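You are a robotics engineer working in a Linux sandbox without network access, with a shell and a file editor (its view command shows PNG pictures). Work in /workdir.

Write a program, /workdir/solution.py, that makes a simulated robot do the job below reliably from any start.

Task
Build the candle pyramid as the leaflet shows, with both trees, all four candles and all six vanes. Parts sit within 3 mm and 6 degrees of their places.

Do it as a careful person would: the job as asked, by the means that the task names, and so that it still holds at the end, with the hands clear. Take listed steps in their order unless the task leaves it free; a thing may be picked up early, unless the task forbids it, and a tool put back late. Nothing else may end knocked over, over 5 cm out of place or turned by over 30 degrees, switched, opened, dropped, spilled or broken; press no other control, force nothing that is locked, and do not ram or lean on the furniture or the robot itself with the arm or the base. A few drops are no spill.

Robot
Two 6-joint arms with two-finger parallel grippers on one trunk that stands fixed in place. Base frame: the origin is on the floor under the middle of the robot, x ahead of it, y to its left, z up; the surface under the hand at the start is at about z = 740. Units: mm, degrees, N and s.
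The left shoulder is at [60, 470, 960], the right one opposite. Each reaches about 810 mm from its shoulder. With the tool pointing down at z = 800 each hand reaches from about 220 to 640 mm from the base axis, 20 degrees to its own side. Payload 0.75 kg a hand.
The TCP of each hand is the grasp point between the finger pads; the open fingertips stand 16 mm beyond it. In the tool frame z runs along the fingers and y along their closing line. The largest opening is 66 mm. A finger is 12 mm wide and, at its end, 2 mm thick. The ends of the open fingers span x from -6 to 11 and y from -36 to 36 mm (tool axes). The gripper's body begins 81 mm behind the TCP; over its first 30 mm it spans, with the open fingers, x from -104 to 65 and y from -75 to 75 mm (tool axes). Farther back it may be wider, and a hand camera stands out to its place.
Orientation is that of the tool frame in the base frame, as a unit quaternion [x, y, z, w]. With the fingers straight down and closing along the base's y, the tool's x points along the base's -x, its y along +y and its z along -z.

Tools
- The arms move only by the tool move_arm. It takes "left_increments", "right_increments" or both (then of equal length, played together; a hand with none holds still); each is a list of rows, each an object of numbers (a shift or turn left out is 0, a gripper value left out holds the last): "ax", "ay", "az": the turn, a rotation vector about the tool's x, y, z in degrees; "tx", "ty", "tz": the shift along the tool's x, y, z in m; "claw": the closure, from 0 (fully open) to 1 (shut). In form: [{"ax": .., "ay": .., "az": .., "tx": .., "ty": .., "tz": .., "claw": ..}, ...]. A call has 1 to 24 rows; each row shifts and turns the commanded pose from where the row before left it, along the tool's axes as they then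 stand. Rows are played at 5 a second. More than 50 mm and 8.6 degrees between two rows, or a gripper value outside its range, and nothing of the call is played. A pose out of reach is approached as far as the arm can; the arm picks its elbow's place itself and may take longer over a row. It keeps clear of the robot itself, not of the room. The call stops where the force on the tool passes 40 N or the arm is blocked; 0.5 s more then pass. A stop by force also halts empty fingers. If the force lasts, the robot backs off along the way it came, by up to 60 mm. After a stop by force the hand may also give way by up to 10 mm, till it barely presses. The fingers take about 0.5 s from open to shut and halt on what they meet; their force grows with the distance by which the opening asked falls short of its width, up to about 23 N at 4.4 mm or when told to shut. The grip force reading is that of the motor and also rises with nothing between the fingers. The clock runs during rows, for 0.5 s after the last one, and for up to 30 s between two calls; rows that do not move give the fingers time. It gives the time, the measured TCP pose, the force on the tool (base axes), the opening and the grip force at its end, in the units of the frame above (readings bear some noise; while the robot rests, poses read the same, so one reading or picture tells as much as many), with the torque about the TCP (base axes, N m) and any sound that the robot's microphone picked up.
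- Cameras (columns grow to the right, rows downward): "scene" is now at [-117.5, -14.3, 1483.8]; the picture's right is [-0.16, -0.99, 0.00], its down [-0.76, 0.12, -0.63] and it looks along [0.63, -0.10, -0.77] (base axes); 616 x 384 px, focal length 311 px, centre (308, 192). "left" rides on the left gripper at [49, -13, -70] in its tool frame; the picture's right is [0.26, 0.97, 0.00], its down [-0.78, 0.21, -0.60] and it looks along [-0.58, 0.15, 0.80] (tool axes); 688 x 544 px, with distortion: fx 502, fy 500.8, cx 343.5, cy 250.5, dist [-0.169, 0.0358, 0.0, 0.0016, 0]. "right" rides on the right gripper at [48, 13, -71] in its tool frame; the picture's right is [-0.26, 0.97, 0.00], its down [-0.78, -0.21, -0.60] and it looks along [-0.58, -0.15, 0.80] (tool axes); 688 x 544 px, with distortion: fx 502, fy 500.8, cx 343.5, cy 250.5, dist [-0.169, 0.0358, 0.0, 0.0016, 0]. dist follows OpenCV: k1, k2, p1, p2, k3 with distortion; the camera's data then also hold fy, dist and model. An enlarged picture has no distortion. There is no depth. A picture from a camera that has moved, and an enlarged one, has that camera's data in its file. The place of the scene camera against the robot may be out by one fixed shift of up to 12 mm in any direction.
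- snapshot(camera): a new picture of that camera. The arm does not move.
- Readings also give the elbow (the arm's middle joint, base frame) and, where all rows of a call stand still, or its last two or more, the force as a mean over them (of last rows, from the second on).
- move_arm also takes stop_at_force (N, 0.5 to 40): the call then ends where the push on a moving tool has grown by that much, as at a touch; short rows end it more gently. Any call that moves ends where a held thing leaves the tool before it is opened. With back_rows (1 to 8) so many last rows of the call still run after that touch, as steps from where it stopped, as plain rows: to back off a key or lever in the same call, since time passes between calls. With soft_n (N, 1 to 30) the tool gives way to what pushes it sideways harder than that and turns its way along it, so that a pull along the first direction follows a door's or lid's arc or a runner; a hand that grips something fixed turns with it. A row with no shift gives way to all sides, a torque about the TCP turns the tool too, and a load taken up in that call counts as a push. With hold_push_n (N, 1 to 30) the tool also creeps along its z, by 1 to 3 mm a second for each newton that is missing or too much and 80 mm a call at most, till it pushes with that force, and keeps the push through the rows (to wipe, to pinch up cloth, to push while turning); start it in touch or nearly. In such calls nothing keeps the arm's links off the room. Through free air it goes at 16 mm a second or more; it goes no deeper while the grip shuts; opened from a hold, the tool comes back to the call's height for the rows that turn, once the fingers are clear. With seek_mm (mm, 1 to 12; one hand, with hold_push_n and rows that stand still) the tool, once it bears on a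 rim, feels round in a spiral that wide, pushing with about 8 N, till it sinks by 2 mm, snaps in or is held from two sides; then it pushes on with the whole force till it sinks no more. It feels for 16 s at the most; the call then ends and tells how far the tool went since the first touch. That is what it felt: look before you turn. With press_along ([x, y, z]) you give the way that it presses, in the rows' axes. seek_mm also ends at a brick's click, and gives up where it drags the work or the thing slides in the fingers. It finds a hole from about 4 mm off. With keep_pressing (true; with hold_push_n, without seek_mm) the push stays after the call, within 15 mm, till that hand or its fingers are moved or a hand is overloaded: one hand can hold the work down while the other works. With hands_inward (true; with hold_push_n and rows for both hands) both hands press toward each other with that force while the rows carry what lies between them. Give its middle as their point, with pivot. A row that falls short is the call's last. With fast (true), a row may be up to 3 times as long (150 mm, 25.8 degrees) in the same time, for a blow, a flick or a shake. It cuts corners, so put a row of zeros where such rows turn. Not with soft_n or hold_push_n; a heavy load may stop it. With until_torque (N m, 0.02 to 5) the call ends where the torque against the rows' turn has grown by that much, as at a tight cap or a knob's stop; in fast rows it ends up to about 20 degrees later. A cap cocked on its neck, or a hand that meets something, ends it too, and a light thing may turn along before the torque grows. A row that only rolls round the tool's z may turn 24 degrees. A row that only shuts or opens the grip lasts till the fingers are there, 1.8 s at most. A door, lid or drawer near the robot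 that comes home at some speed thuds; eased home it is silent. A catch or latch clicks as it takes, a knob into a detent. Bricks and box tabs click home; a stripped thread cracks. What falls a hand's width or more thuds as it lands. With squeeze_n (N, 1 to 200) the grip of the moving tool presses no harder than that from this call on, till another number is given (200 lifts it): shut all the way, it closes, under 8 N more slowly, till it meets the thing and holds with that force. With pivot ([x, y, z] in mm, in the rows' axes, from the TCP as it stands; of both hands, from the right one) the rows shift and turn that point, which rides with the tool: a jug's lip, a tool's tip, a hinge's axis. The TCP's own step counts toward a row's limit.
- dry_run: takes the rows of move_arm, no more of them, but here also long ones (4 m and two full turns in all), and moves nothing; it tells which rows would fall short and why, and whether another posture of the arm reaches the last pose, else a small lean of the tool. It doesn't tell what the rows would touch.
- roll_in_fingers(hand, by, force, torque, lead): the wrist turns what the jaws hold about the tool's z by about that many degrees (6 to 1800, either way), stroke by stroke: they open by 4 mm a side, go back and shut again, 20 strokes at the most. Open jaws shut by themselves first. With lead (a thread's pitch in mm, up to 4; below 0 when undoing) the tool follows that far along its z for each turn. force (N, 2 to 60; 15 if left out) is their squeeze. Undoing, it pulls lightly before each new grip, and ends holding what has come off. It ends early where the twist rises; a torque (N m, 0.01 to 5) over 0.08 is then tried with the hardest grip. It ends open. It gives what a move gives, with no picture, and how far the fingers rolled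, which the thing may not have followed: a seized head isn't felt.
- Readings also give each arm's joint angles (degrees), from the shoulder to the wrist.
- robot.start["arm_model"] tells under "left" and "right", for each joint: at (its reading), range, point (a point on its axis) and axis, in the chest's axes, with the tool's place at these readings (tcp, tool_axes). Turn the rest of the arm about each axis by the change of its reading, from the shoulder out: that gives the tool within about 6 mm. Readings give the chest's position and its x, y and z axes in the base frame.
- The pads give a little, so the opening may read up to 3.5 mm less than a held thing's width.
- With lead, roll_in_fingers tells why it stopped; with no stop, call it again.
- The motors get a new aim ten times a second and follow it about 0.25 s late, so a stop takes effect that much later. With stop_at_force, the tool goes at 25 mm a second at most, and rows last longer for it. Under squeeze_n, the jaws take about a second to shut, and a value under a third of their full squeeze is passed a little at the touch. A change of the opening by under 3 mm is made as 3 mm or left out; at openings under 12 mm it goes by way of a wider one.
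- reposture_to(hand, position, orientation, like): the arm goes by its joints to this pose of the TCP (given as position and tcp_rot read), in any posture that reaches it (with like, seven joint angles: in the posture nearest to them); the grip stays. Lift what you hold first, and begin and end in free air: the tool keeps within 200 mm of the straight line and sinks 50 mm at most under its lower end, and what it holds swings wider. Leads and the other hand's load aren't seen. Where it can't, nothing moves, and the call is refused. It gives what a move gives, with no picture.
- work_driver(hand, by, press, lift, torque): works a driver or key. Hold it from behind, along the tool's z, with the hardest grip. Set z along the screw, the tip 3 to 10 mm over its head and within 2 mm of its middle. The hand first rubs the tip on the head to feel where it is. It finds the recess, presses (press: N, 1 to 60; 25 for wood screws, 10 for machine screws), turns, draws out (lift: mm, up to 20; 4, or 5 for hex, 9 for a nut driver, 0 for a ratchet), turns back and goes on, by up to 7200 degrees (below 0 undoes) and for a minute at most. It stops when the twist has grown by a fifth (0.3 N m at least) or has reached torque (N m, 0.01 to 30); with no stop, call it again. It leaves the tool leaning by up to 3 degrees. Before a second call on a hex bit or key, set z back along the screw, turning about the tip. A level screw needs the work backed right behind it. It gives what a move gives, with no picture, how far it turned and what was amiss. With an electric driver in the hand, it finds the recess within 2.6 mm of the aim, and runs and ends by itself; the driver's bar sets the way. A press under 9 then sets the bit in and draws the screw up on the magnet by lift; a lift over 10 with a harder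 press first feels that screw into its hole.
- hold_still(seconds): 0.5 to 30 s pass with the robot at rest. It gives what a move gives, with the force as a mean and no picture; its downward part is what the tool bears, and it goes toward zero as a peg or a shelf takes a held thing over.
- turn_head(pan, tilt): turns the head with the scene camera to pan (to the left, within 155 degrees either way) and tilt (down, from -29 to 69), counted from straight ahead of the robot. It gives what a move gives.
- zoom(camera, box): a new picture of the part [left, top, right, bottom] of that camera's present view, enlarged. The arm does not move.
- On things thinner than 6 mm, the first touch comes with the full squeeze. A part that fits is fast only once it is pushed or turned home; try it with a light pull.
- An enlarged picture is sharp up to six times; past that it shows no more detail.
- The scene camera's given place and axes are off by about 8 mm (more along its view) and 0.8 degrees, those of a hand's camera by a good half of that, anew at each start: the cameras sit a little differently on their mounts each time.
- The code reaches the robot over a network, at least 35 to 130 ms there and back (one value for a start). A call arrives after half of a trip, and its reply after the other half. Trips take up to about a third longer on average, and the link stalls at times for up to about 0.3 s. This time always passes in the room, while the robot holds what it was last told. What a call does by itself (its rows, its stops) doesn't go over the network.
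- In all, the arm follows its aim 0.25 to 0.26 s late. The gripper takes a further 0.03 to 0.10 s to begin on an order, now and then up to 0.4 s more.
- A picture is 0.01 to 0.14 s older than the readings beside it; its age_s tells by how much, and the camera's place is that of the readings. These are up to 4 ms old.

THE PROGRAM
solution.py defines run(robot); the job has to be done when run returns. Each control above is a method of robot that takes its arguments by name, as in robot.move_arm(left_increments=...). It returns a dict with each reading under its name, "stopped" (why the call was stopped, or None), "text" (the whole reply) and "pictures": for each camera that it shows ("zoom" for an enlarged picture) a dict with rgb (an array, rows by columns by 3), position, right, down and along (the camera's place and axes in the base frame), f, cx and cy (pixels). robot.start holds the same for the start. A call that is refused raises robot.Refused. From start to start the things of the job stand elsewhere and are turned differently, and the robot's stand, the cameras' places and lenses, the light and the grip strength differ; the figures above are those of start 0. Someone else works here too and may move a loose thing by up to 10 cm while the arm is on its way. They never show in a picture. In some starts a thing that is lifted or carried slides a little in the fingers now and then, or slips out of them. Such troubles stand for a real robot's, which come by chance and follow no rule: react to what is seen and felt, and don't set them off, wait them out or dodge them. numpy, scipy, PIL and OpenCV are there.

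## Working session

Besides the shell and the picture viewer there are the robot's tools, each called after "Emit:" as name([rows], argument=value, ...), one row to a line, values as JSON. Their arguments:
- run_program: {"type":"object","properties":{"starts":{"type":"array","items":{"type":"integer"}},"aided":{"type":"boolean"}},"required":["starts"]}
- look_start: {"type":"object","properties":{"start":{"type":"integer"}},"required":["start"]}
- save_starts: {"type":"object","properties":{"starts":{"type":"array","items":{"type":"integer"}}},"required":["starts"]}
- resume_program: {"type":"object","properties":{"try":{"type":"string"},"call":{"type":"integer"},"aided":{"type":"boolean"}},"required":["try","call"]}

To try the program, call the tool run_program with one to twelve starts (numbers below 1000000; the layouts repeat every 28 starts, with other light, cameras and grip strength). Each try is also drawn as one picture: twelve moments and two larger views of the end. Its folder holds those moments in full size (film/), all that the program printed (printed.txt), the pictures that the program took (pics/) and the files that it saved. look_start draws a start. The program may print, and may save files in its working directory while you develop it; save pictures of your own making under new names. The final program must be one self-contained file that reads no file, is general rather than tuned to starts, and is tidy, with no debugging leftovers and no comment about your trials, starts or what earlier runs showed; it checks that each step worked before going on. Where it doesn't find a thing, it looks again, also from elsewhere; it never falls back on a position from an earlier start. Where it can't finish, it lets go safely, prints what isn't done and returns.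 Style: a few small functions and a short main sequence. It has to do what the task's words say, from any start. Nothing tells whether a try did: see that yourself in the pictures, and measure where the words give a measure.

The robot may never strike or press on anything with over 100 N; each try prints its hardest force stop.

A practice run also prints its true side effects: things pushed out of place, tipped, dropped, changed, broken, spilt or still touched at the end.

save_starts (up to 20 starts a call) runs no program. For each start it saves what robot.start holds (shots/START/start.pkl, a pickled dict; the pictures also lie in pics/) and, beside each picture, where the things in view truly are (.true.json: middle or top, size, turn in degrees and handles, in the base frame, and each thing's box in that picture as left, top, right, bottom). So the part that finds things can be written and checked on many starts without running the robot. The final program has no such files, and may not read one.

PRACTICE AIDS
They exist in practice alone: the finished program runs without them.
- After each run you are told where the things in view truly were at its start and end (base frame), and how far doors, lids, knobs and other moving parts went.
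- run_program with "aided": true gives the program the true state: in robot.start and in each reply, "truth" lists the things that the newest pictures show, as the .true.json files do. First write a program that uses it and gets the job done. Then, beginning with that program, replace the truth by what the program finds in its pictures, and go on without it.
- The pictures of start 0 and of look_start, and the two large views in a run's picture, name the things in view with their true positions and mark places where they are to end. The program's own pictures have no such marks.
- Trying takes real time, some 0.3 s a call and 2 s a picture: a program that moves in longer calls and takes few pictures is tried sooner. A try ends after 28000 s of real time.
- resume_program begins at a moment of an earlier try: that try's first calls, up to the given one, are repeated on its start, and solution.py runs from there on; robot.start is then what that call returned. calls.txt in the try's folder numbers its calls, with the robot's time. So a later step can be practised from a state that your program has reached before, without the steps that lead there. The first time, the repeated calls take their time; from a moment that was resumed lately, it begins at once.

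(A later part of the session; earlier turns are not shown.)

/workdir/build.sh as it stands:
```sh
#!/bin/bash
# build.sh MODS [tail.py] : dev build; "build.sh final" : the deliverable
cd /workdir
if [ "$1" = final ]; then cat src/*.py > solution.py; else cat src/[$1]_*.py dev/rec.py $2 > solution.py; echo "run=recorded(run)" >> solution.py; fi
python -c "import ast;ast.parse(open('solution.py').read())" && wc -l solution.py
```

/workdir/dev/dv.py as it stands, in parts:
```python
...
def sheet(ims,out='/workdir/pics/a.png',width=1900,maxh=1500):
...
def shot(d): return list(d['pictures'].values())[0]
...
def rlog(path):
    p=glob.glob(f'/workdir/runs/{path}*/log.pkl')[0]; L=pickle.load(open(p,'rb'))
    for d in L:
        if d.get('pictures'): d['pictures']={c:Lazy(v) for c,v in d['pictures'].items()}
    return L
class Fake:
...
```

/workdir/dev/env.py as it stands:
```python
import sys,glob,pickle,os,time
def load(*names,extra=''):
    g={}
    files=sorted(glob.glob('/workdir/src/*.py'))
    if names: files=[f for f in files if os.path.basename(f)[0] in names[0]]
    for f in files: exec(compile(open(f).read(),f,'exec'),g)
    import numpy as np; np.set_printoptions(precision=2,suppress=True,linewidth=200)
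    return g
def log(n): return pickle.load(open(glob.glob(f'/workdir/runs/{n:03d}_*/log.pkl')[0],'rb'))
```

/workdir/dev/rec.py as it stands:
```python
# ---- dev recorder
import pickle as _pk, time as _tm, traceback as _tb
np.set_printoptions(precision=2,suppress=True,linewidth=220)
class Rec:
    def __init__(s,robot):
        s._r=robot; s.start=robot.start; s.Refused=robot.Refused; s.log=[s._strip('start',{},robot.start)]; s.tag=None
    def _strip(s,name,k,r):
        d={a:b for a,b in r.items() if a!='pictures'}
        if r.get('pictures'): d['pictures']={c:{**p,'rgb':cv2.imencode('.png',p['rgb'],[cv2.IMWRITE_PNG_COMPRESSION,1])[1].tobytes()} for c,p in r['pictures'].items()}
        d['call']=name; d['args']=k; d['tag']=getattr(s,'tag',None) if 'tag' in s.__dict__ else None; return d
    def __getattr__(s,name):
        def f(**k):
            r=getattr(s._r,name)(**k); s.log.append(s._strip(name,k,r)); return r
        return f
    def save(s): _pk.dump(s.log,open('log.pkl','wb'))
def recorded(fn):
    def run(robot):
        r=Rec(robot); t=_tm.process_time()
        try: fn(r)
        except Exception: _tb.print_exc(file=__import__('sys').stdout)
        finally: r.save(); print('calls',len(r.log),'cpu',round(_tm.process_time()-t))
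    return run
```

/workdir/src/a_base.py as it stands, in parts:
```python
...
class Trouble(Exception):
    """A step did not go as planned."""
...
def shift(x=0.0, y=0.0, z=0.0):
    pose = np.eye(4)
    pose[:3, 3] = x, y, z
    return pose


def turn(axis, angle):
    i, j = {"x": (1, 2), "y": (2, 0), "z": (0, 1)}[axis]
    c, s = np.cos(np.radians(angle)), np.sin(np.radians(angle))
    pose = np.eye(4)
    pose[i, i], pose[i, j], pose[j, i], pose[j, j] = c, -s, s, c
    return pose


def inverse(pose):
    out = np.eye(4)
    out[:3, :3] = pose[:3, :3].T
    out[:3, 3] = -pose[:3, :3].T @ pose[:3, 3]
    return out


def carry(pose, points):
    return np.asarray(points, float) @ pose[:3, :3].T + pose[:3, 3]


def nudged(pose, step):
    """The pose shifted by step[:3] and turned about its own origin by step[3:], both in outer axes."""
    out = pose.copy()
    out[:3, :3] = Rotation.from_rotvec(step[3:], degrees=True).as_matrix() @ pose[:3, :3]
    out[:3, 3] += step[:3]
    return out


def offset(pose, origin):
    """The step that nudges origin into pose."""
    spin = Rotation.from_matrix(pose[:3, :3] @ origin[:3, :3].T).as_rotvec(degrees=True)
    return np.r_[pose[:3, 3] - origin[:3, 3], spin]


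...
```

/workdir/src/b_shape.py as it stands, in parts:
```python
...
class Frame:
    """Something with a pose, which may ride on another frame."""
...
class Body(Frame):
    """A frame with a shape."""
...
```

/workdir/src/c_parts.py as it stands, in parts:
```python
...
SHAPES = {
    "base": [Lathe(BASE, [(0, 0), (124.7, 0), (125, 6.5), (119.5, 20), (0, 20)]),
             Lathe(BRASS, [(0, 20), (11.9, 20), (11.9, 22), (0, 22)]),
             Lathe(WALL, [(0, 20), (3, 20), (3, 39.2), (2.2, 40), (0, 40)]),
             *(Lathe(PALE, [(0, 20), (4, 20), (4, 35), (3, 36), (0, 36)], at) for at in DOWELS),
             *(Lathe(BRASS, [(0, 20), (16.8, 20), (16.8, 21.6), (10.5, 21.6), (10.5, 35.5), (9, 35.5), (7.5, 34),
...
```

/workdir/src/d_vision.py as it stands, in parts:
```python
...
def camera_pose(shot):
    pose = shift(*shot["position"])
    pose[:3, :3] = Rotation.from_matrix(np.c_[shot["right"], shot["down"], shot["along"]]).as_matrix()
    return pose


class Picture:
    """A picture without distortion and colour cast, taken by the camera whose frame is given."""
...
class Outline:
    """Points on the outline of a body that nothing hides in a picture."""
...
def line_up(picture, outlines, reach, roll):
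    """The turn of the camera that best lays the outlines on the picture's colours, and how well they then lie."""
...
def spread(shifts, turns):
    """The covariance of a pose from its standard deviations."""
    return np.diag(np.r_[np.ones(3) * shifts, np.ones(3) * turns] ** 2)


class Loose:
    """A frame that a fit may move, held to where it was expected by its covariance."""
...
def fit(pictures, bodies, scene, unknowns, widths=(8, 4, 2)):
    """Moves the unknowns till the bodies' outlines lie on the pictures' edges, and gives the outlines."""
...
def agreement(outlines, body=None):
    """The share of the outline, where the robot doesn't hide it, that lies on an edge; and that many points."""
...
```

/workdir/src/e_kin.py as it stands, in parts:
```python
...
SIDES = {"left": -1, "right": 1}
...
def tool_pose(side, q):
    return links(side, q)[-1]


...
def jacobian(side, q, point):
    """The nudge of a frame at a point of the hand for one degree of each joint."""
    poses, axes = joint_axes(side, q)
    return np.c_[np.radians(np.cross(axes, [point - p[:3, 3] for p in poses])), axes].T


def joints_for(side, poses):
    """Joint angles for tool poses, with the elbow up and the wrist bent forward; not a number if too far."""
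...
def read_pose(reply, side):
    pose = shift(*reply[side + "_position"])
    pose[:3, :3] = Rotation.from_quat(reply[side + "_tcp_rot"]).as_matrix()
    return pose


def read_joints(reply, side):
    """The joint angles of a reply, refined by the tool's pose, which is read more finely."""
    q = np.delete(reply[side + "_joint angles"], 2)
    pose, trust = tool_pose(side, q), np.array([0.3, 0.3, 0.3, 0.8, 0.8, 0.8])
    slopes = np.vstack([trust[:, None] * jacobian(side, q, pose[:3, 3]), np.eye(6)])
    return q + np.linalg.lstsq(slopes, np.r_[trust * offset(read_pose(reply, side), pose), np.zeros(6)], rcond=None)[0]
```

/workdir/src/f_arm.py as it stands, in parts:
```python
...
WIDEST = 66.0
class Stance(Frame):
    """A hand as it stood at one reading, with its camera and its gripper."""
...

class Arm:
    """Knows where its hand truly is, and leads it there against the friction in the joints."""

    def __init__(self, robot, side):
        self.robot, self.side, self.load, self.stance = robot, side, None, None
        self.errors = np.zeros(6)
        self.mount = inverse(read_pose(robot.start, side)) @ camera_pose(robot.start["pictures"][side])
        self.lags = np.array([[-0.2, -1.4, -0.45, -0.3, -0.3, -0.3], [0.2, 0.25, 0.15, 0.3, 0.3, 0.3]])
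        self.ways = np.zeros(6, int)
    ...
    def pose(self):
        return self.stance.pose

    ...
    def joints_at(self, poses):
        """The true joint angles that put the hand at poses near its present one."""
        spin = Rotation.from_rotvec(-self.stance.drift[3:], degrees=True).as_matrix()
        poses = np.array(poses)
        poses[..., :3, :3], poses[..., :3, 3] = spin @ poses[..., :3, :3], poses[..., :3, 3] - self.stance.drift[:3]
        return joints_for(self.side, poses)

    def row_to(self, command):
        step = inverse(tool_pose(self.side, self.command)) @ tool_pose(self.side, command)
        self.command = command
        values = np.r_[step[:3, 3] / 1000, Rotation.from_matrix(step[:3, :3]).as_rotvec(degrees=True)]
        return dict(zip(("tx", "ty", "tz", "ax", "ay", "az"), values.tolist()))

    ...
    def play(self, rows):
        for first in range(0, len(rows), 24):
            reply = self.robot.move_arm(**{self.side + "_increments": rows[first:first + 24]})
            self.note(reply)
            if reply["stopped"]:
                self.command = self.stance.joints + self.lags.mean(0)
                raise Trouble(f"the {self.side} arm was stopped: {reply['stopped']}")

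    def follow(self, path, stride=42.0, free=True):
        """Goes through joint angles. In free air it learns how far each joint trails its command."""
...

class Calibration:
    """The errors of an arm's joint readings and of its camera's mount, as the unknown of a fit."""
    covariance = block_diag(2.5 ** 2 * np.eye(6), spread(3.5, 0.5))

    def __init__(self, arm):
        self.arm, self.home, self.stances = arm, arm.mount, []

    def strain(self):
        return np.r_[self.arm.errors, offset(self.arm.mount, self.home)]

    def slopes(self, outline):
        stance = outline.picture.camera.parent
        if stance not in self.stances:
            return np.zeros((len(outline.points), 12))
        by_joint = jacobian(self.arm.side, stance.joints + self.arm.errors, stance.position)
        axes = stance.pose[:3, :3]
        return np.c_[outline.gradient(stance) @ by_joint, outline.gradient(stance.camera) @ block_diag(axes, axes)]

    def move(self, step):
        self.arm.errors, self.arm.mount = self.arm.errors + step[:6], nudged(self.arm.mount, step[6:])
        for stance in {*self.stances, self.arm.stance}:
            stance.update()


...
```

Emit:
run_program(starts=[0])

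```text
start 0: the program ran to its end; ended at 185 s after 140 calls; force stops 0; side effects: none; picture: runs/012_start0/film.png
truly, at the start (base frame, mm): pyramid base middle [495.0, -122.0, 760.0], turned -89.0 degrees; slim candle middle [375.0, -328.0, 783.0], turned -93.0 degrees; slim candle middle [371.0, -394.0, 783.0], turned -93.0 degrees; slim candle middle [368.0, -460.0, 783.0], turned -93.0 degrees; slim candle middle [364.0, -526.0, 783.0], turned -93.0 degrees; turntable middle [520.0, -340.0, 771.0], turned 6.0 degrees; little fir tree middle [303.0, -178.0, 772.0], turned 135.0 degrees; little fir tree middle [293.0, -443.0, 772.0], turned -58.0 degrees; turned post middle [538.0, -462.0, 806.0], turned -93.0 degrees; turned post middle [536.0, -510.0, 806.0], turned -93.0 degrees; cross beam middle [669.0, -483.0, 759.0], turned 57.0 degrees; centre shaft middle [533.0, -558.0, 810.0], turned -93.0 degrees; fan hub middle [443.0, -556.0, 773.0], turned 35.0 degrees; fan vane middle [429.0, 410.0, 752.0], turned 110.0 degrees; fan vane middle [340.0, 248.0, 753.0], turned 1.0 degrees; fan vane middle [403.0, 95.0, 756.0], turned -151.0 degrees
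truly, at the end (base frame, mm): pyramid base middle [495.0, -122.0, 760.0], turned -89.0 degrees; slim candle middle [375.0, -328.0, 783.0], turned -93.0 degrees; slim candle middle [371.0, -394.0, 783.0], turned -93.0 degrees; slim candle middle [368.0, -460.0, 783.0], turned -93.0 degrees; slim candle middle [364.0, -526.0, 783.0], turned -93.0 degrees; turntable middle [520.0, -340.0, 771.0], turned 6.0 degrees; little fir tree middle [303.0, -178.0, 772.0], turned 135.0 degrees; little fir tree middle [293.0, -443.0, 772.0], turned -58.0 degrees; turned post middle [538.0, -462.0, 806.0], turned -93.0 degrees; turned post middle [536.0, -510.0, 806.0], turned -93.0 degrees; cross beam middle [669.0, -483.0, 759.0], turned 57.0 degrees; centre shaft middle [533.0, -558.0, 810.0], turned -93.0 degrees; fan hub middle [443.0, -556.0, 773.0], turned 35.0 degrees; fan vane middle [429.0, 410.0, 752.0], turned 110.0 degrees; fan vane middle [340.0, 248.0, 753.0], turned 1.0 degrees; fan vane middle [403.0, 95.0, 756.0], turned -151.0 degrees
first [-0.81  0.08  2.81] 0.43 n 4 [ 0.05 -0.03  0.47] 0.32 | lat [1.49 2.21 0.75 1.28 1.64] z [ 0.72 -0.71 -0.15 -0.09  0.45] rot 0.30
first [0.7  1.73 2.37] 0.54 n 8 [-0.22  0.29 -0.  ] 0.31 | lat [0.96 1.34 0.35 0.2  0.68] z [-2.36  0.51 -0.3  -0.38  0.2 ] rot 0.50
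first [ 0.4  -1.25 -1.43] 0.30 n 7 [ 0.27 -0.3   0.08] 0.59 | lat [0.69 1.47 0.66 1.11 0.72] z [-1.67  0.14  0.43  0.29 -0.81] rot 0.40
first [2.89 1.   2.93] 0.79 n 5 [0.04 0.03 0.31] 0.55 | lat [1.11 0.68 0.63 0.31 0.71] z [-1.22  0.28  0.27 -0.29  0.34] rot 0.22
first [-1.49  1.31 -1.03] 0.78 n 6 [-0.17 -0.39 -0.08] 0.46 | lat [2.23 0.65 0.21 1.59 0.58] z [-2.18 -1.09  1.13 -0.61  0.15] rot 0.33
first [ 2.77 -0.63  0.24] 0.29 n 2 [-0.03 -0.05  0.38] 0.17 | lat [0.64 0.18 0.77 0.51 0.39] z [-0.89  0.7  -0.67  1.31 -0.59] rot 0.32
first [-1.26 -1.6  -2.62] 0.47 n 8 [ 0.11 -1.91 -0.43] 0.51 | lat [1.05 0.61 0.33 0.44 1.1 ] z [-0.   -0.66 -0.67  2.2  -1.77] rot 0.28
first [2.86 2.07 3.64] 0.70 n 1 [-0.07 -0.2  -0.24] 0.47 | lat [0.43 1.36 0.18 0.34 0.27] z [-0.5   0.3   0.59  0.29 -0.61] rot 0.34
first [ 2.68 -0.13 -0.59] 0.49 n 8 [-0.6   0.65  0.01] 0.31 | lat [2.79 1.11 1.09 1.04 0.75] z [-1.31 -0.77 -0.84 -0.13 -0.04] rot 0.83
first [ 1.7  -0.47  3.82] 0.53 n 6 [ 0.2  -0.31  0.12] 0.21 | lat [1.38 0.87 1.28 0.67 0.3 ] z [-3.05  0.42 -0.98 -0.54  0.08] rot 0.41
first [0.82 3.18 3.48] 0.91 n 8 [-0.7   0.23 -0.3 ] 0.38 | lat [1.16 0.89 0.41 0.98 0.68] z [-1.35 -0.83 -0.8   0.45  1.08] rot 0.41
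first [ 1.63 -1.26 -1.13] 0.32 n 4 [-0.31  0.33  0.03] 0.29 | lat [0.99 2.17 0.47 0.91 0.86] z [ 0.42 -1.27 -0.54  0.27  0.36] rot 0.57
calls 141 cpu 2
```

```bash
cd /workdir && sed -n 30,62p runs/012*/hist.txt | tr -s ' ' | cut -c1-200
```

```text
want [-0.19 0.21 -0.01 0. 0. 0. ] dc [-0.17 1.52 0. 0. 0. 0. ] dq [-0.3 0.45 0.12 0.32 0.28 -0.37] lag [-0.14 -0.35 0.19 0.15 -0.12 -0.16]
want [-0.05 -0.11 -0.31 0. 0. 0. ] dc [-0.06 -1.2 -0.82 0. 0. 0. ] dq [-0.08 -0.02 -0.35 0.02 0.21 -0.2 ] lag [-0.12 -1.52 -0.27 0.13 -0.33 0.04]
want [ 0.02 0.01 -0.11 0. 0. 0. ] dc [ 0.31 0. -0.11 0. 0. 0. ] dq [ 0.11 -0.03 -0.02 -0.09 -0.01 0.18] lag [ 0.07 -1.5 -0.36 0.22 -0.32 -0.15]
want [-0.05 0.03 -0.08 0. 0. 0. ] dc [-0.25 1.21 -0.07 0. 0. 0. ] dq [-0.02 0.02 -0.06 0.06 -0.12 -0.02] lag [-0.15 -0.31 -0.38 0.16 -0.19 -0.12]
want [-0.05 -0.04 0.07 0. 0. 0. ] dc [-0.05 -1.25 0.66 0. 0. 0. ] dq [-0.08 -0.14 0.1 0.13 -0.18 -0.25] lag [-0.12 -1.41 0.18 0.03 -0.01 0.12]
want [-0.02 0.02 0.1 0. 0. 0. ] dc [-0.03 1.12 0.11 0. 0. 0. ] dq [-0.07 0.1 0.03 -0.12 0.17 0.39] lag [-0.08 -0.39 0.26 0.15 -0.19 -0.26]
want [ 0.09 -0. -0.05 0. 0. 0. ] dc [ 0.32 0. -0.62 0. 0. 0. ] dq [ 0.13 -0.01 -0.03 0.03 0. -0.06] lag [ 0.11 -0.38 -0.33 0.12 -0.19 -0.2 ]
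line
want [ 0.17 0.6 1.35 -0.32 -2.24 -0.19] dc [ 0.18 0.59 1.93 -0.51 -2.49 -0.38] dq [ 0.12 0.49 1.16 -0.32 -2.08 -0.38] lag [ 0.17 -0.27 0.44 -0.07 -0.59 -0.2 ]
want [ 0.05 0.92 1.27 0.16 -2.04 -0.06] dc [ 0.05 0.91 1.25 0.76 -1.96 -0.16] dq [ 0.11 0.89 1.35 0.5 -2.08 -0.16] lag [ 0.11 -0.25 0.33 0.18 -0.48 -0.19]
want [-0.06 0.46 0.43 -0.26 -0.9 -0.03] dc [-0.25 0.46 0.44 -0.51 -0.92 -0.08] dq [-0.02 0.55 0.41 -0.12 -0.93 -0.3 ] lag [-0.12 -0.35 0.36 -0.21 -0.47 0.03]
want [-0.03 0.35 0.53 -0.05 -0.91 0.14] dc [-0.03 0.36 0.52 0.02 -0.93 0.53] dq [-0.03 0.3 0.71 -0.29 -1.4 0.28] lag [-0.12 -0.29 0.18 0.1 0. 0.28]
want [-0.01 0.51 0.31 0.34 -0.46 -0.28] dc [ 0. 0.5 0.32 0.71 -0.7 -0.67] dq [-0.03 0.43 0.28 0.6 -0.47 -0.36] lag [-0.1 -0.22 0.23 0.22 -0.23 -0.03]
next [ 18.84 4.1 114.73 6.5 47.25 -29.86]
want [ 9. 3.75 -9. -9. 0.61 9. ] dc [ 9. 3.75 -9. -9. 1.29 9. ] dq [ 9. 3.87 -9. -9. 1.17 9. ] lag [-0.14 -0.34 -0.69 0.11 -0.12 0.05]
want [-0.17 0.09 -0.55 0. 0. 0. ] dc [-0.37 0.1 -0.53 0. 0. 0. ] dq [-0.38 0.07 -0.37 -0.04 -0.02 -0. ] lag [-0.14 -0.32 -0.85 0.15 -0.1 0.05]
want [ 0.22 0.01 -0.16 0. 0. 0. ] dc [ 0.4 0. -0.15 0. 0. 0. ] dq [ 0.26 0.07 -0.31 -0.07 0.03 0.51] lag [ 0.01 -0.39 -0.68 0.22 -0.13 -0.45]
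want [-0.01 -0.05 0.13 0. 0. 0. ] dc [ 0. -1.02 0.87 0. 0. 0. ] dq [ 0.01 -0. 0.01 -0.04 0.01 -0.1 ] lag [-0.01 -1.41 0.18 0.26 -0.14 -0.35]
want [-0.01 -0.04 0.12 0. 0. 0. ] dc [ 0. -0.04 0.11 0. 0. 0. ] dq [-0.01 -0.08 0.26 0. -0.03 -0. ] lag [ 0. -1.37 0.03 0.25 -0.11 -0.35]
want [-0. 0.02 -0.12 0. 0. 0. ] dc [ 0. 1.1 -0.97 0. 0. 0. ] dq [-0.02 0.02 -0.05 0.04 -0.08 -0.07] lag [ 0.02 -0.29 -0.88 0.21 -0.03 -0.28]
line
want [-0.11 0.37 1.53 -0.12 -2.24 -0.12] dc [-0.33 0.37 2.46 -0.28 -2.44 -0.06] dq [-0.24 0.48 1.11 0.11 -1.91 -0.62] lag [-0.06 -0.4 0.47 -0.18 -0.57 0.28]
want [ 0.13 0.52 1.59 -0.61 -2.09 1.04] dc [ 0.32 0.53 1.54 -0.49 -1.92 0.99] dq [ 0.21 0.48 1.68 -0.8 -2.01 1.33] lag [ 0.05 -0.35 0.33 0.12 -0.48 -0.06]
want [-0.07 0.38 0.46 -0.01 -0.95 -0.01] dc [-0.27 0.37 0.47 0. -0.91 0. ] dq [-0.01 0.51 0.31 -0.02 -0.85 -0.03] lag [-0.2 -0.48 0.49 0.15 -0.54 -0.02]
want [-0.06 0.22 0.69 -0.2 -0.97 0.32] dc [-0.06 0.23 0.68 -0.32 -0.92 0.43] dq [-0.09 0.18 0.66 -0.13 -0.85 0.01] lag [-0.16 -0.43 0.51 -0.05 -0.6 0.39]
want [ 0.03 0.41 0.55 -0.3 -0.98 0.61] dc [ 0.28 0.4 0.55 -0.26 -0.93 0.45] dq [-0.01 0.39 0.62 -0.37 -0.97 0.72] lag [ 0.13 -0.42 0.43 0.07 -0.55 0.13]
next [ 46.25 10.11 103.33 -13.21 41.74 65.93]
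want [-9. 5.51 -9. 9. 9. -9. ] dc [-9. 5.51 -9. 9. 9. -9. ] dq [-9. 5.54 -9. 9. 9. -9. ] lag [ 0.16 -0.44 -0.67 0.08 -0. -0.29]
want [ 0.2 -0.02 0.19 0. 0. 0. ] dc [ 0.46 -1.1 1.47 0. 0. 0. ] dq [ 0.33 -0.01 0.59 0.02 0.01 -0.4 ] lag [ 0.3 -1.54 0.21 0.06 -0.01 0.11]
want [-0.14 -0.01 -0.41 0. 0. 0. ] dc [-0.32 0. -1.31 0. 0. 0. ] dq [ 0.02 -0.05 -0.41 0.11 0.01 0. ] lag [-0.04 -1.48 -0.69 -0.05 -0.02 0.11]
want [-0.2 0.05 -0.01 0. 0. 0. ] dc [-0.18 1.09 0. 0. 0. 0. ] dq [-0.09 0.13 -0.18 -0.03 0.17 0.22] lag [-0.13 -0.52 -0.51 -0.02 -0.19 -0.11]
want [-0.09 -0. 0.03 0. 0. 0. ] dc [-0.08 0. 0.8 0. 0. 0. ] dq [-0.16 0.01 0.14 0.16 -0.05 -0.2 ] lag [-0.05 -0.53 0.15 -0.18 -0.15 0.09]
want [-0. -0.03 -0.06 0. 0. 0. ] dc [ 0. -1.04 -0.9 0. 0. 0. ] dq [-0.03 -0.03 -0.15 -0.24 0.07 0.02] lag [-0.03 -1.54 -0.6 0.06 -0.22 0.07]
```

```bash
cd /workdir && cat > dev/t_arm.py <<'E'
def aim(az,tilt,roll=0): return turn('z',az)@turn('y',180-tilt)@turn('z',roll)
def run(robot):
    arms={s:Arm(robot,s) for s in SIDES}; rng=np.random.default_rng(1)
    a=arms['left']; a.follow([a.joints_at(shift(280,540,1100)@aim(0,0))])
    a=arms['right']; T=shift(395,-190,930)@aim(35,12); a.follow([a.joints_at(T)])
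    for j,st,n in ((0,.25,14),(2,.25,10),(4,.25,10)):
        for k in range(n):
            c=a.command.copy(); c[j]+=st; a.play([a.row_to(c),{},{}]); robot.tag=j; robot.snapshot(camera='right'); robot.tag=None
E
./build.sh a-f dev/t_arm.py
cat > dev/s.py <<'E'
import os; os.environ['MODS']='abcdef'
from dv import *
L=rlog('013'); B=Body('base',SHAPES['base'],shift(495,-122,740)@turn('z',-89)); X=None
a=Arm(Fake(L),'right'); Q=[];V=[]
for i,d in enumerate(L):
    if d['call']!='snapshot': continue
    sh=shot(d); home=camera_pose(sh); cam=Frame(home if X is None else home@X); p=Picture(sh,cam)
    if X is None: st,sc=line_up(p,[Outline(p,B,[B])],50,5); cam.pose=nudged(home,st); fit([p],[B],[B],[Loose(cam,spread(30,5))],(12,8,4,2))
    o=fit([p],[B],[B],[Loose(cam,spread(30,5))],(8,4,2,2)); X=inverse(home)@cam.pose
    q=read_joints(L[i-1],'right'); v=joints_for('right',cam.pose@inverse(a.mount))
    if Q: print(d['tag'],'read',q-Q[-1],'seen',v-V[-1],'X',offset(X,X0),round(agreement(o)[0],2))
    else: X0=X
    Q.append(q); V.append(v)
E
```

```text
770 solution.py
```

Emit:
run_program(starts=[0])

```text
start 0: the program ran to its end; ended at 50 s after 70 calls; force stops 0; side effects: none; picture: runs/013_start0/film.png
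truly, at the start (base frame, mm): pyramid base middle [495.0, -122.0, 760.0], turned -89.0 degrees; slim candle middle [375.0, -328.0, 783.0], turned -93.0 degrees; slim candle middle [371.0, -394.0, 783.0], turned -93.0 degrees; slim candle middle [368.0, -460.0, 783.0], turned -93.0 degrees; slim candle middle [364.0, -526.0, 783.0], turned -93.0 degrees; turntable middle [520.0, -340.0, 771.0], turned 6.0 degrees; little fir tree middle [303.0, -178.0, 772.0], turned 135.0 degrees; little fir tree middle [293.0, -443.0, 772.0], turned -58.0 degrees; turned post middle [538.0, -462.0, 806.0], turned -93.0 degrees; turned post middle [536.0, -510.0, 806.0], turned -93.0 degrees; cross beam middle [669.0, -483.0, 759.0], turned 57.0 degrees; centre shaft middle [533.0, -558.0, 810.0], turned -93.0 degrees; fan hub middle [443.0, -556.0, 773.0], turned 35.0 degrees; fan vane middle [429.0, 410.0, 752.0], turned 110.0 degrees; fan vane middle [340.0, 248.0, 753.0], turned 1.0 degrees; fan vane middle [403.0, 95.0, 756.0], turned -151.0 degrees
truly, at the end (base frame, mm): pyramid base middle [495.0, -122.0, 760.0], turned -89.0 degrees; slim candle middle [375.0, -328.0, 783.0], turned -93.0 degrees; slim candle middle [371.0, -394.0, 783.0], turned -93.0 degrees; slim candle middle [368.0, -460.0, 783.0], turned -93.0 degrees; slim candle middle [364.0, -526.0, 783.0], turned -93.0 degrees; turntable middle [520.0, -340.0, 771.0], turned 6.0 degrees; little fir tree middle [303.0, -178.0, 772.0], turned 135.0 degrees; little fir tree middle [293.0, -443.0, 772.0], turned -58.0 degrees; turned post middle [538.0, -462.0, 806.0], turned -93.0 degrees; turned post middle [536.0, -510.0, 806.0], turned -93.0 degrees; cross beam middle [669.0, -483.0, 759.0], turned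 57.0 degrees; centre shaft middle [533.0, -558.0, 810.0], turned -93.0 degrees; fan hub middle [443.0, -556.0, 773.0], turned 35.0 degrees; fan vane middle [429.0, 410.0, 752.0], turned 110.0 degrees; fan vane middle [340.0, 248.0, 753.0], turned 1.0 degrees; fan vane middle [403.0, 95.0, 756.0], turned -151.0 degrees
calls 71 cpu 2
```

```bash
cd /workdir/dev && python s.py | tr -s ' '
```

```text
0 read [ 0.27 0.06 -0.06 -0.05 -0.05 -0.03] seen [ 0.26 0.07 -0.07 -0.04 -0.04 -0.1 ] X [-0.17 0.11 0.06 0.01 0.04 -0.03] 0.78
0 read [ 0.43 0.02 -0.05 -0.07 -0.07 0.04] seen [ 0.47 0.03 -0.05 -0.16 -0.11 0.08] X [ 0.07 0.27 0.01 -0.01 0.01 -0.07] 0.78
0 read [ 0.21 0.11 -0.07 -0.08 -0.07 0.1 ] seen [ 0.19 0.1 -0.08 -0.03 -0.01 0.19] X [-0.05 0.12 -0.15 0.05 -0.01 -0.03] 0.77
0 read [-0.01 0. -0.04 0.19 0.01 -0.31] seen [ 0.02 0.02 -0.05 0.21 0. -0.33] X [ 0.18 0.19 -0.12 0.04 -0. -0.06] 0.77
0 read [ 0.44 -0. 0.01 -0.12 -0.23 -0. ] seen [ 0.49 0.05 -0.15 -0.21 -0.06 0.1 ] X [ 0.49 0.47 -0.28 0.06 -0.09 -0.1 ] 0.76
0 read [ 0.23 0.03 -0.04 -0.01 0.08 0.11] seen [ 0.18 -0.04 0.07 0.03 -0.01 0.04] X [ 0.13 0.34 -0.37 0.04 -0.05 -0.06] 0.77
0 read [ 0.27 0.08 -0.06 0.04 0. -0. ] seen [ 0.34 0.1 -0.09 -0.11 0.07 0.1 ] X [ 0.48 0.38 -0.25 0.04 -0.08 -0.09] 0.73
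0 read [ 0.12 -0.01 -0.01 0.08 0.11 -0.18] seen [ 0.08 0.01 -0.06 0.23 0.12 -0.24] X [ 0.37 0.69 -0.21 0.09 -0.03 -0.08] 0.75
0 read [ 0.3 -0.01 -0. 0.03 -0.08 0.01] seen [ 0.3 -0.02 0.08 -0.01 -0.17 -0.02] X [ 0.09 0.11 -0.23 0.02 -0.05 -0.08] 0.77
0 read [ 0.29 0.02 -0.04 0. 0.01 0.24] seen [ 0.35 0.04 -0.17 -0.1 0.19 0.41] X [ 0.67 0.58 -0.76 0.1 -0.13 -0.13] 0.78
0 read [ 0.48 0.04 -0.05 -0.34 -0.03 0.19] seen [ 0.52 -0. 0.04 -0.36 -0.07 0.18] X [ 0.57 0.38 -0.57 0.1 -0.12 -0.11] 0.78
0 read [ 0.01 0.03 -0.02 0.18 -0.01 -0.42] seen [-0.01 -0.01 0.06 0.23 -0.12 -0.43] X [ 0.42 0.23 -0.29 0.03 -0.09 -0.13] 0.77
0 read [ 0.23 0. -0. -0.02 0. 0.01] seen [ 0.21 -0.03 0.11 -0. -0.15 0.03] X [ 0.32 -0.39 -0.49 -0.02 -0.1 -0.11] 0.79
2 read [ 0.13 -0. -0.01 -0.09 0.02 0.23] seen [ 0.15 0.03 -0.06 -0.14 0.07 0.21] X [ 0.47 0.08 -0.35 0.01 -0.12 -0.14] 0.78
2 read [ 0.01 0. 0.07 0. -0.06 0. ] seen [-0. 0.03 0.01 0. 0.04 -0.03] X [ 0.51 0.3 -0.35 0.05 -0.11 -0.16] 0.78
2 read [ 0.02 0.03 0.21 0.2 -0.07 -0.03] seen [ 0.01 0. 0.23 0.2 -0.09 0.04] X [ 0.42 0.09 -0.45 0.04 -0.14 -0.15] 0.8
2 read [-0.01 0. 0.11 0.03 0.32 -0.01] seen [-0.02 0.04 0.04 0.02 0.41 -0.04] X [ 0.71 0.55 -0.54 0.07 -0.11 -0.14] 0.76
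2 read [-0. 0.01 0.24 -0.01 -0.08 0.02] seen [ 0.01 -0.01 0.3 -0.01 -0.16 0.03] X [ 0.66 0.25 -0.22 0.03 -0.12 -0.11] 0.81
2 read [ 0.01 0.02 0.43 0.02 -0.3 0. ] seen [-0. 0.02 0.37 -0. -0.28 0.01] X [ 0.61 0.36 -0.41 0.05 -0.16 -0.11] 0.75
2 read [ 0.05 0. 0.15 -0.43 -0.01 0.22] seen [ 0.08 0.03 0.12 -0.45 0.05 0.28] X [ 0.39 0.32 -0.31 0.1 -0.15 -0.16] 0.74
2 read [ 0. 0.02 0.2 0.01 0.11 -0. ] seen [-0.02 0.02 0.12 0.03 0.22 -0.01] X [ 0.71 0.44 -0.64 0.12 -0.14 -0.11] 0.77
2 read [0.02 0.02 0.34 0.01 0.01 0.01] seen [ 0.01 -0.03 0.45 -0.01 -0.14 -0.02] X [ 0.39 0.28 -0.48 0.07 -0.13 -0.11] 0.76
2 read [-0.04 0.01 0.2 0.2 -0.02 0.01] seen [-0.01 -0.08 0.4 0.25 -0.18 -0.07] X [ 0.31 -0.4 -0.73 -0. -0.07 -0.13] 0.78
4 read [ 0.04 -0.03 0.06 0.02 0.58 -0.42] seen [ 0.01 0.07 -0.14 -0. 0.76 -0.4 ] X [ 0.56 0.17 -0.62 0.06 -0.06 -0.15] 0.75
4 read [ 0.01 0.03 0. -0.04 0.03 -0.03] seen [ 0. -0. 0.04 -0.01 -0.02 -0.02] X [ 0.56 0.09 -0.57 0.05 -0.06 -0.15] 0.79
4 read [-0. -0.01 0.2 0.03 0.01 -0. ] seen [ 0.01 -0.02 0.3 -0.06 -0.11 -0. ] X [ 0.4 -0.2 -0.56 -0. -0.05 -0.16] 0.78
4 read [-0.01 0.04 -0.01 0.22 0.19 -0.18] seen [-0.03 -0.03 0.12 0.3 0.1 -0.15] X [ 0.65 -0.68 -0.44 -0.05 -0.03 -0.08] 0.8
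4 read [-0.02 -0.01 0.01 -0.35 0.39 0.12] seen [ 0.05 0.06 -0.13 -0.46 0.54 0.2 ] X [ 0.65 -0.39 -0.44 0.04 -0.06 -0.15] 0.75
4 read [ 0.04 0.02 0.03 0.22 0.21 -0.03] seen [-0.01 -0. 0.01 0.25 0.24 -0.07] X [ 0.79 -0.19 -0.86 0.03 -0.03 -0.15] 0.8
4 read [-0.01 0. 0.01 -0. -0. -0. ] seen [-0.03 0.02 -0.01 0.03 0.03 -0.03] X [ 0.76 -0.17 -0.75 0.04 -0.02 -0.14] 0.78
4 read [-0. 0.01 -0.03 -0.02 0.9 0.01] seen [-0. -0.06 0.23 0.01 0.58 0.02] X [ 0.73 -1.11 -0.31 -0.06 0.07 -0.09] 0.79
4 read [0. 0. 0. 0. 0. 0.] seen [-0.02 0.03 -0.06 0.02 0.07 -0.03] X [ 0.71 -0.97 -0.35 -0.04 0.07 -0.08] 0.79
4 read [-0.01 0. 0.02 -0.01 0. -0. ] seen [ 0.04 0.02 0. -0.1 0.02 0.04] X [ 0.86 -1.01 -0.35 -0.04 0.05 -0.13] 0.75
```

```bash
cd /workdir && cat > dev/t_arm.py <<'E'
def aim(az,tilt,roll=0): return turn('z',az)@turn('y',180-tilt)@turn('z',roll)
def run(robot):
    arms={s:Arm(robot,s) for s in SIDES}
    a=arms['right']; T=shift(395,-190,930)@aim(35,12); a.follow([a.joints_at(T)]); out=[]
    for key,st,n in (('az',.1,40),('tx',2e-4,60),('ay',.1,40),('ty',2e-4,50)):
        robot.tag=key
        for k in range(n): a.play([{key:st},{},{}])
E
./build.sh a-f dev/t_arm.py
cat > dev/s.py <<'E'
import os; os.environ['MODS']='abcdef'
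from dv import *
L=rlog('014')
D=[d for d in L if d['tag']]
Q=np.array([read_joints(d,'right') for d in D]); T=[read_pose(d,'right') for d in D]
E=np.array([np.r_[(inverse(T[0])@t)[:3,3],Rotation.from_matrix(T[0][:3,:3].T@t[:3,:3]).as_rotvec(degrees=True)] for t in T])
im=np.full((900,1900,3),255,np.uint8); cols=[(255,0,0),(0,160,0),(0,0,255),(200,150,0),(200,0,200),(0,180,180)]
for k in range(6):
    cv2.polylines(im,[np.c_[np.arange(len(Q))*10,330-(Q[:,k]-Q[0,k])*55].astype(np.int32)],False,cols[k],2); cv2.putText(im,f'q{k+1}',(10+50*k,20),0,.6,cols[k],2)
    cv2.polylines(im,[np.c_[np.arange(len(Q))*10,860-E[:,k]*(18 if k<3 else 55)].astype(np.int32)],False,cols[k],2)
sheet([im])
E
```

```text
769 solution.py
```

Emit:
run_program(starts=[0])

```text
start 0: the program ran to its end; ended at 220 s after 191 calls; force stops 0; side effects: none; picture: runs/014_start0/film.png
truly, at the start (base frame, mm): pyramid base middle [495.0, -122.0, 760.0], turned -89.0 degrees; slim candle middle [375.0, -328.0, 783.0], turned -93.0 degrees; slim candle middle [371.0, -394.0, 783.0], turned -93.0 degrees; slim candle middle [368.0, -460.0, 783.0], turned -93.0 degrees; slim candle middle [364.0, -526.0, 783.0], turned -93.0 degrees; turntable middle [520.0, -340.0, 771.0], turned 6.0 degrees; little fir tree middle [303.0, -178.0, 772.0], turned 135.0 degrees; little fir tree middle [293.0, -443.0, 772.0], turned -58.0 degrees; turned post middle [538.0, -462.0, 806.0], turned -93.0 degrees; turned post middle [536.0, -510.0, 806.0], turned -93.0 degrees; cross beam middle [669.0, -483.0, 759.0], turned 57.0 degrees; centre shaft middle [533.0, -558.0, 810.0], turned -93.0 degrees; fan hub middle [443.0, -556.0, 773.0], turned 35.0 degrees; fan vane middle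 [429.0, 410.0, 752.0], turned 110.0 degrees; fan vane middle [340.0, 248.0, 753.0], turned 1.0 degrees; fan vane middle [403.0, 95.0, 756.0], turned -151.0 degrees
truly, at the end (base frame, mm): pyramid base middle [495.0, -122.0, 760.0], turned -89.0 degrees; slim candle middle [375.0, -328.0, 783.0], turned -93.0 degrees; slim candle middle [371.0, -394.0, 783.0], turned -93.0 degrees; slim candle middle [368.0, -460.0, 783.0], turned -93.0 degrees; slim candle middle [364.0, -526.0, 783.0], turned -93.0 degrees; turntable middle [520.0, -340.0, 771.0], turned 6.0 degrees; little fir tree middle [303.0, -178.0, 772.0], turned 135.0 degrees; little fir tree middle [293.0, -443.0, 772.0], turned -58.0 degrees; turned post middle [538.0, -462.0, 806.0], turned -93.0 degrees; turned post middle [536.0, -510.0, 806.0], turned -93.0 degrees; cross beam middle [669.0, -483.0, 759.0], turned 57.0 degrees; centre shaft middle [533.0, -558.0, 810.0], turned -93.0 degrees; fan hub middle [443.0, -556.0, 773.0], turned 35.0 degrees; fan vane middle [429.0, 410.0, 752.0], turned 110.0 degrees; fan vane middle [340.0, 248.0, 753.0], turned 1.0 degrees; fan vane middle [403.0, 95.0, 756.0], turned -151.0 degrees
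calls 192 cpu 1
```

```bash
cd /workdir/dev && python s.py
```

```text
(no output)
```

View /workdir/pics/a.png

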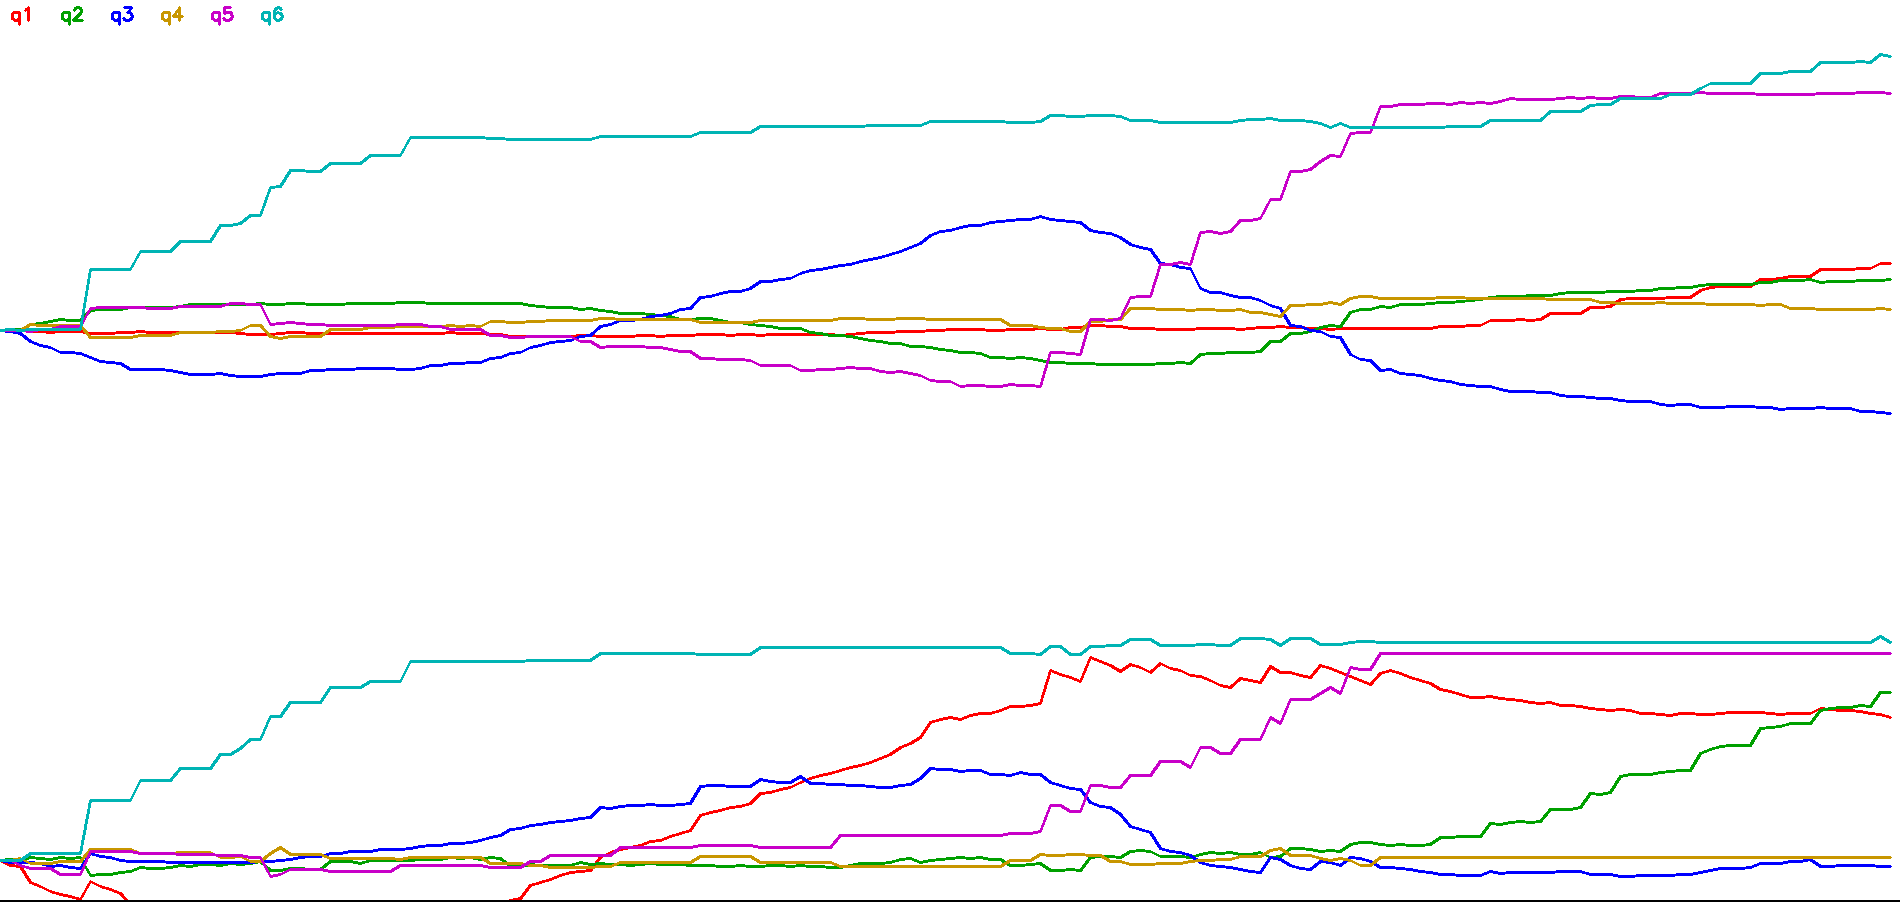

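```bash
cd /workdir && python - <<'E'
p='/workdir/src/f_arm.py'; s=open(p).read()
a=s.index('class Arm:'); b=s.index('class Calibration:')
s=s[:a]+'''class Friction:
    """How far each joint trails its command: a sag, plus or minus half of the friction's band."""

    def __init__(self):
        self.state = np.array([[0, -0.9, -0.2, 0, 0, 0], [0.16, 0.65, 0.4, 0.2, 0.25, 0.2]]).T
        self.doubt = np.array([np.diag([0.5, 0.35 * band]) ** 2 for band in self.state[:, 1]])

    def lag(self, ways):
        return self.state[:, 0] + ways * self.state[:, 1]

    def learn(self, ways, shortfall, travel):
        self.doubt[:, 0, 0] += (0.002 + 1.5e-4 * min(travel, 40) ** 2) * np.array([0.1, 1, 0.7, 0.3, 0.3, 0.2])
        self.doubt[:, 1, 1] += 2e-4 * self.state[:, 1] ** 2 * (1 + min(travel, 40))
        for k in np.flatnonzero(ways):
            seen = np.array([1, ways[k]])
            gain = self.doubt[k] @ seen / (seen @ self.doubt[k] @ seen + (0.08, 0.08, 0.13, 0.22, 0.2, 0.22)[k] ** 2)
            self.state[k] += gain * np.clip(shortfall[k], -1, 1)
            self.doubt[k] -= np.outer(gain, seen @ self.doubt[k])
        self.state[:, 1] = np.maximum(self.state[:, 1], 0.05)


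class Arm:
    """Knows where its hand truly is, and leads it there against the friction in the joints."""

    def __init__(self, robot, side):
        self.robot, self.side, self.friction = robot, side, Friction()
        self.load = self.stance = self.other = None
        self.errors = np.zeros(6)
        self.mount = inverse(read_pose(robot.start, side)) @ camera_pose(robot.start["pictures"][side])
        self.note(robot.start)
        self.command = self.stance.joints + self.friction.lag(0)

    @property
    def pose(self):
        return self.stance.pose

    @property
    def joints(self):
        return self.stance.joints + self.errors

    def note(self, reply):
        self.opening, self.force = reply[self.side + "_opening"], np.array(reply[self.side + "_contact_force"])
        self.stance = Stance(self, read_joints(reply, self.side), self.opening)
        if self.load is not None:
            self.load.parent = self.stance

    def joints_at(self, poses):
        """The true joint angles that put the hand at poses near its present one."""
        spin = Rotation.from_rotvec(-self.stance.drift[3:], degrees=True).as_matrix()
        poses = np.array(poses)
        poses[..., :3, :3], poses[..., :3, 3] = spin @ poses[..., :3, :3], poses[..., :3, 3] - self.stance.drift[:3]
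        return joints_for(self.side, poses)

    def rows_to(self, joints, ways, stride):
        way = np.linspace(self.command, joints - self.errors + self.friction.lag(ways), 7)
        poses = [tool_pose(self.side, q) for q in way]
        steps = np.array([offset(b, a) for a, b in zip(poses, poses[1:])])
        count = 6 * max(np.linalg.norm(steps[:, :3], axis=1).max() / stride,
                        np.linalg.norm(steps[:, 3:], axis=1).max() / 7.5, np.abs(way[1] - way[0]).max() / 11)
        poses = [tool_pose(self.side, q) for q in np.linspace(way[0], way[-1], int(count) + 2)]
        self.command = way[-1]
        steps = [offset(inverse(a) @ b, np.eye(4)) / [1000, 1000, 1000, 1, 1, 1] for a, b in zip(poses, poses[1:])]
        return [dict(zip(("tx", "ty", "tz", "ax", "ay", "az"), step.tolist())) for step in steps]

    def play(self, rows):
        for first in range(0, len(rows), 24):
            reply = self.robot.move_arm(**{self.side + "_increments": rows[first:first + 24]})
            self.note(reply)
            self.other.note(reply)
            if reply["stopped"]:
                self.command = self.stance.joints + self.friction.lag(0)
                raise Trouble(f"the {self.side} arm was stopped: {reply['stopped']}")

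    def follow(self, path, free=True, stride=42.0):
        """Goes through joint angles and comes to rest in the middle of the friction's band, where it won't creep."""
        if not np.isfinite(path).all():
            raise Trouble(f"the {self.side} arm cannot reach there")
        rows, last, travel = [], self.joints, np.abs(path[-1] - self.joints).max()
        for joints in path:
            ways = np.sign(joints - last) * (np.abs(joints - last) > (0.025, 0.025, 0.04, 0.12, 0.12, 0.12))
            rows, last = rows + self.rows_to(joints, ways, stride), np.where(ways, joints, last)
        self.play(rows + [{}, {}] + self.rows_to(path[-1], 0, stride))
        if free:
            self.friction.learn(ways, path[-1] - self.joints, travel)

    def line(self, goal, stride=8.0, free=True):
        """Goes straight to a pose near by."""
        step = offset(goal, self.pose)
        count = int(max(np.linalg.norm(step[:3]) / stride, np.linalg.norm(step[3:]) / 4)) + 1
        self.follow(self.joints_at([nudged(self.pose, step * (k + 1) / count) for k in range(count)]), free)

    def miss(self, goal, point=(0, 0, 0)):
        """The nudge about a point of the hand that is still wanting."""
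        return offset(goal @ shift(*point), self.pose @ shift(*point))

    def settle(self, goal, point=(0, 0, 0), within=0.6, tries=6, free=True):
        """Trims the pose, its height least. The wrist is coarse, so small errors are left to the other joints."""
        care = np.array([1, 1, 0.5])
        for _ in range(tries):
            miss = self.miss(goal, point)
            slopes = care[:, None] * jacobian(self.side, self.joints, carry(self.pose, point))[:3]
            aligned = np.linalg.norm(miss[3:]) < 0.4 + 0.6 * within
            if aligned and np.linalg.norm(care * miss[:3]) < within:
                return
            step = np.zeros(6) if aligned else self.joints_at(goal) - self.joints
            step[3:] *= np.abs(step[3:]) > 0.25
            step[:3] = np.linalg.solve(slopes[:, :3].T @ slopes[:, :3] + 0.05 * np.eye(3),
                                       slopes[:, :3].T @ (care * miss[:3] - slopes[:, 3:] @ step[3:]))
            self.follow([self.joints + step], free)

    def open_to(self, opening):
        self.play([{"claw": float(np.clip(1 - opening / WIDEST, 0, 1))}])


'''+s[b:]
open(p,'w').write(s)
E
cat > dev/t_arm.py <<'E'
def aim(az,tilt,roll=0): return turn('z',az)@turn('y',180-tilt)@turn('z',roll)
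def run(robot):
    arms={s:Arm(robot,s) for s in SIDES}; rng=np.random.default_rng(1); arms['left'].other=arms['right']; arms['right'].other=arms['left']
    for s,a in arms.items(): a.follow([a.joints_at(shift(280,-SIDES[s]*540,1100)@aim(0,0))])
    for s,a in arms.items():
      sg=SIDES[s]; S=[]
      for k in range(10):
        T=shift(rng.uniform(380,520),-sg*rng.uniform(60,400),rng.uniform(930,1000))@aim(sg*rng.uniform(10,70),rng.uniform(10,45),rng.uniform(-40,40))
        a.follow([a.joints_at(T)]); m0=a.miss(T,(0,0,30)); n=len(robot.log); a.settle(T,(0,0,30),0.6,8); m1=a.miss(T,(0,0,30)); n=len(robot.log)-n
        E=[]
        for d in (5,10,20,25):
            G=shift(z=-d)@T; a.line(G); E.append(a.miss(G,(0,0,30)))
        E=np.array(E); S.append(np.r_[np.linalg.norm(m0[:3]),n,np.hypot(*m1[:2]),np.linalg.norm(m1[3:]),np.hypot(E[:,0],E[:,1]),np.abs(E[:,2])])
      S=np.array(S); print(s,'first,n,lat,rot,lat4,z4 rms',np.sqrt((S**2).mean(0)),'max',S.max(0),a.friction.state.T.ravel())
      a.follow([a.joints_at(shift(280,-SIDES[s]*540,1100)@aim(0,0))])
E
./build.sh a-f dev/t_arm.py
```

```text
788 solution.py
```

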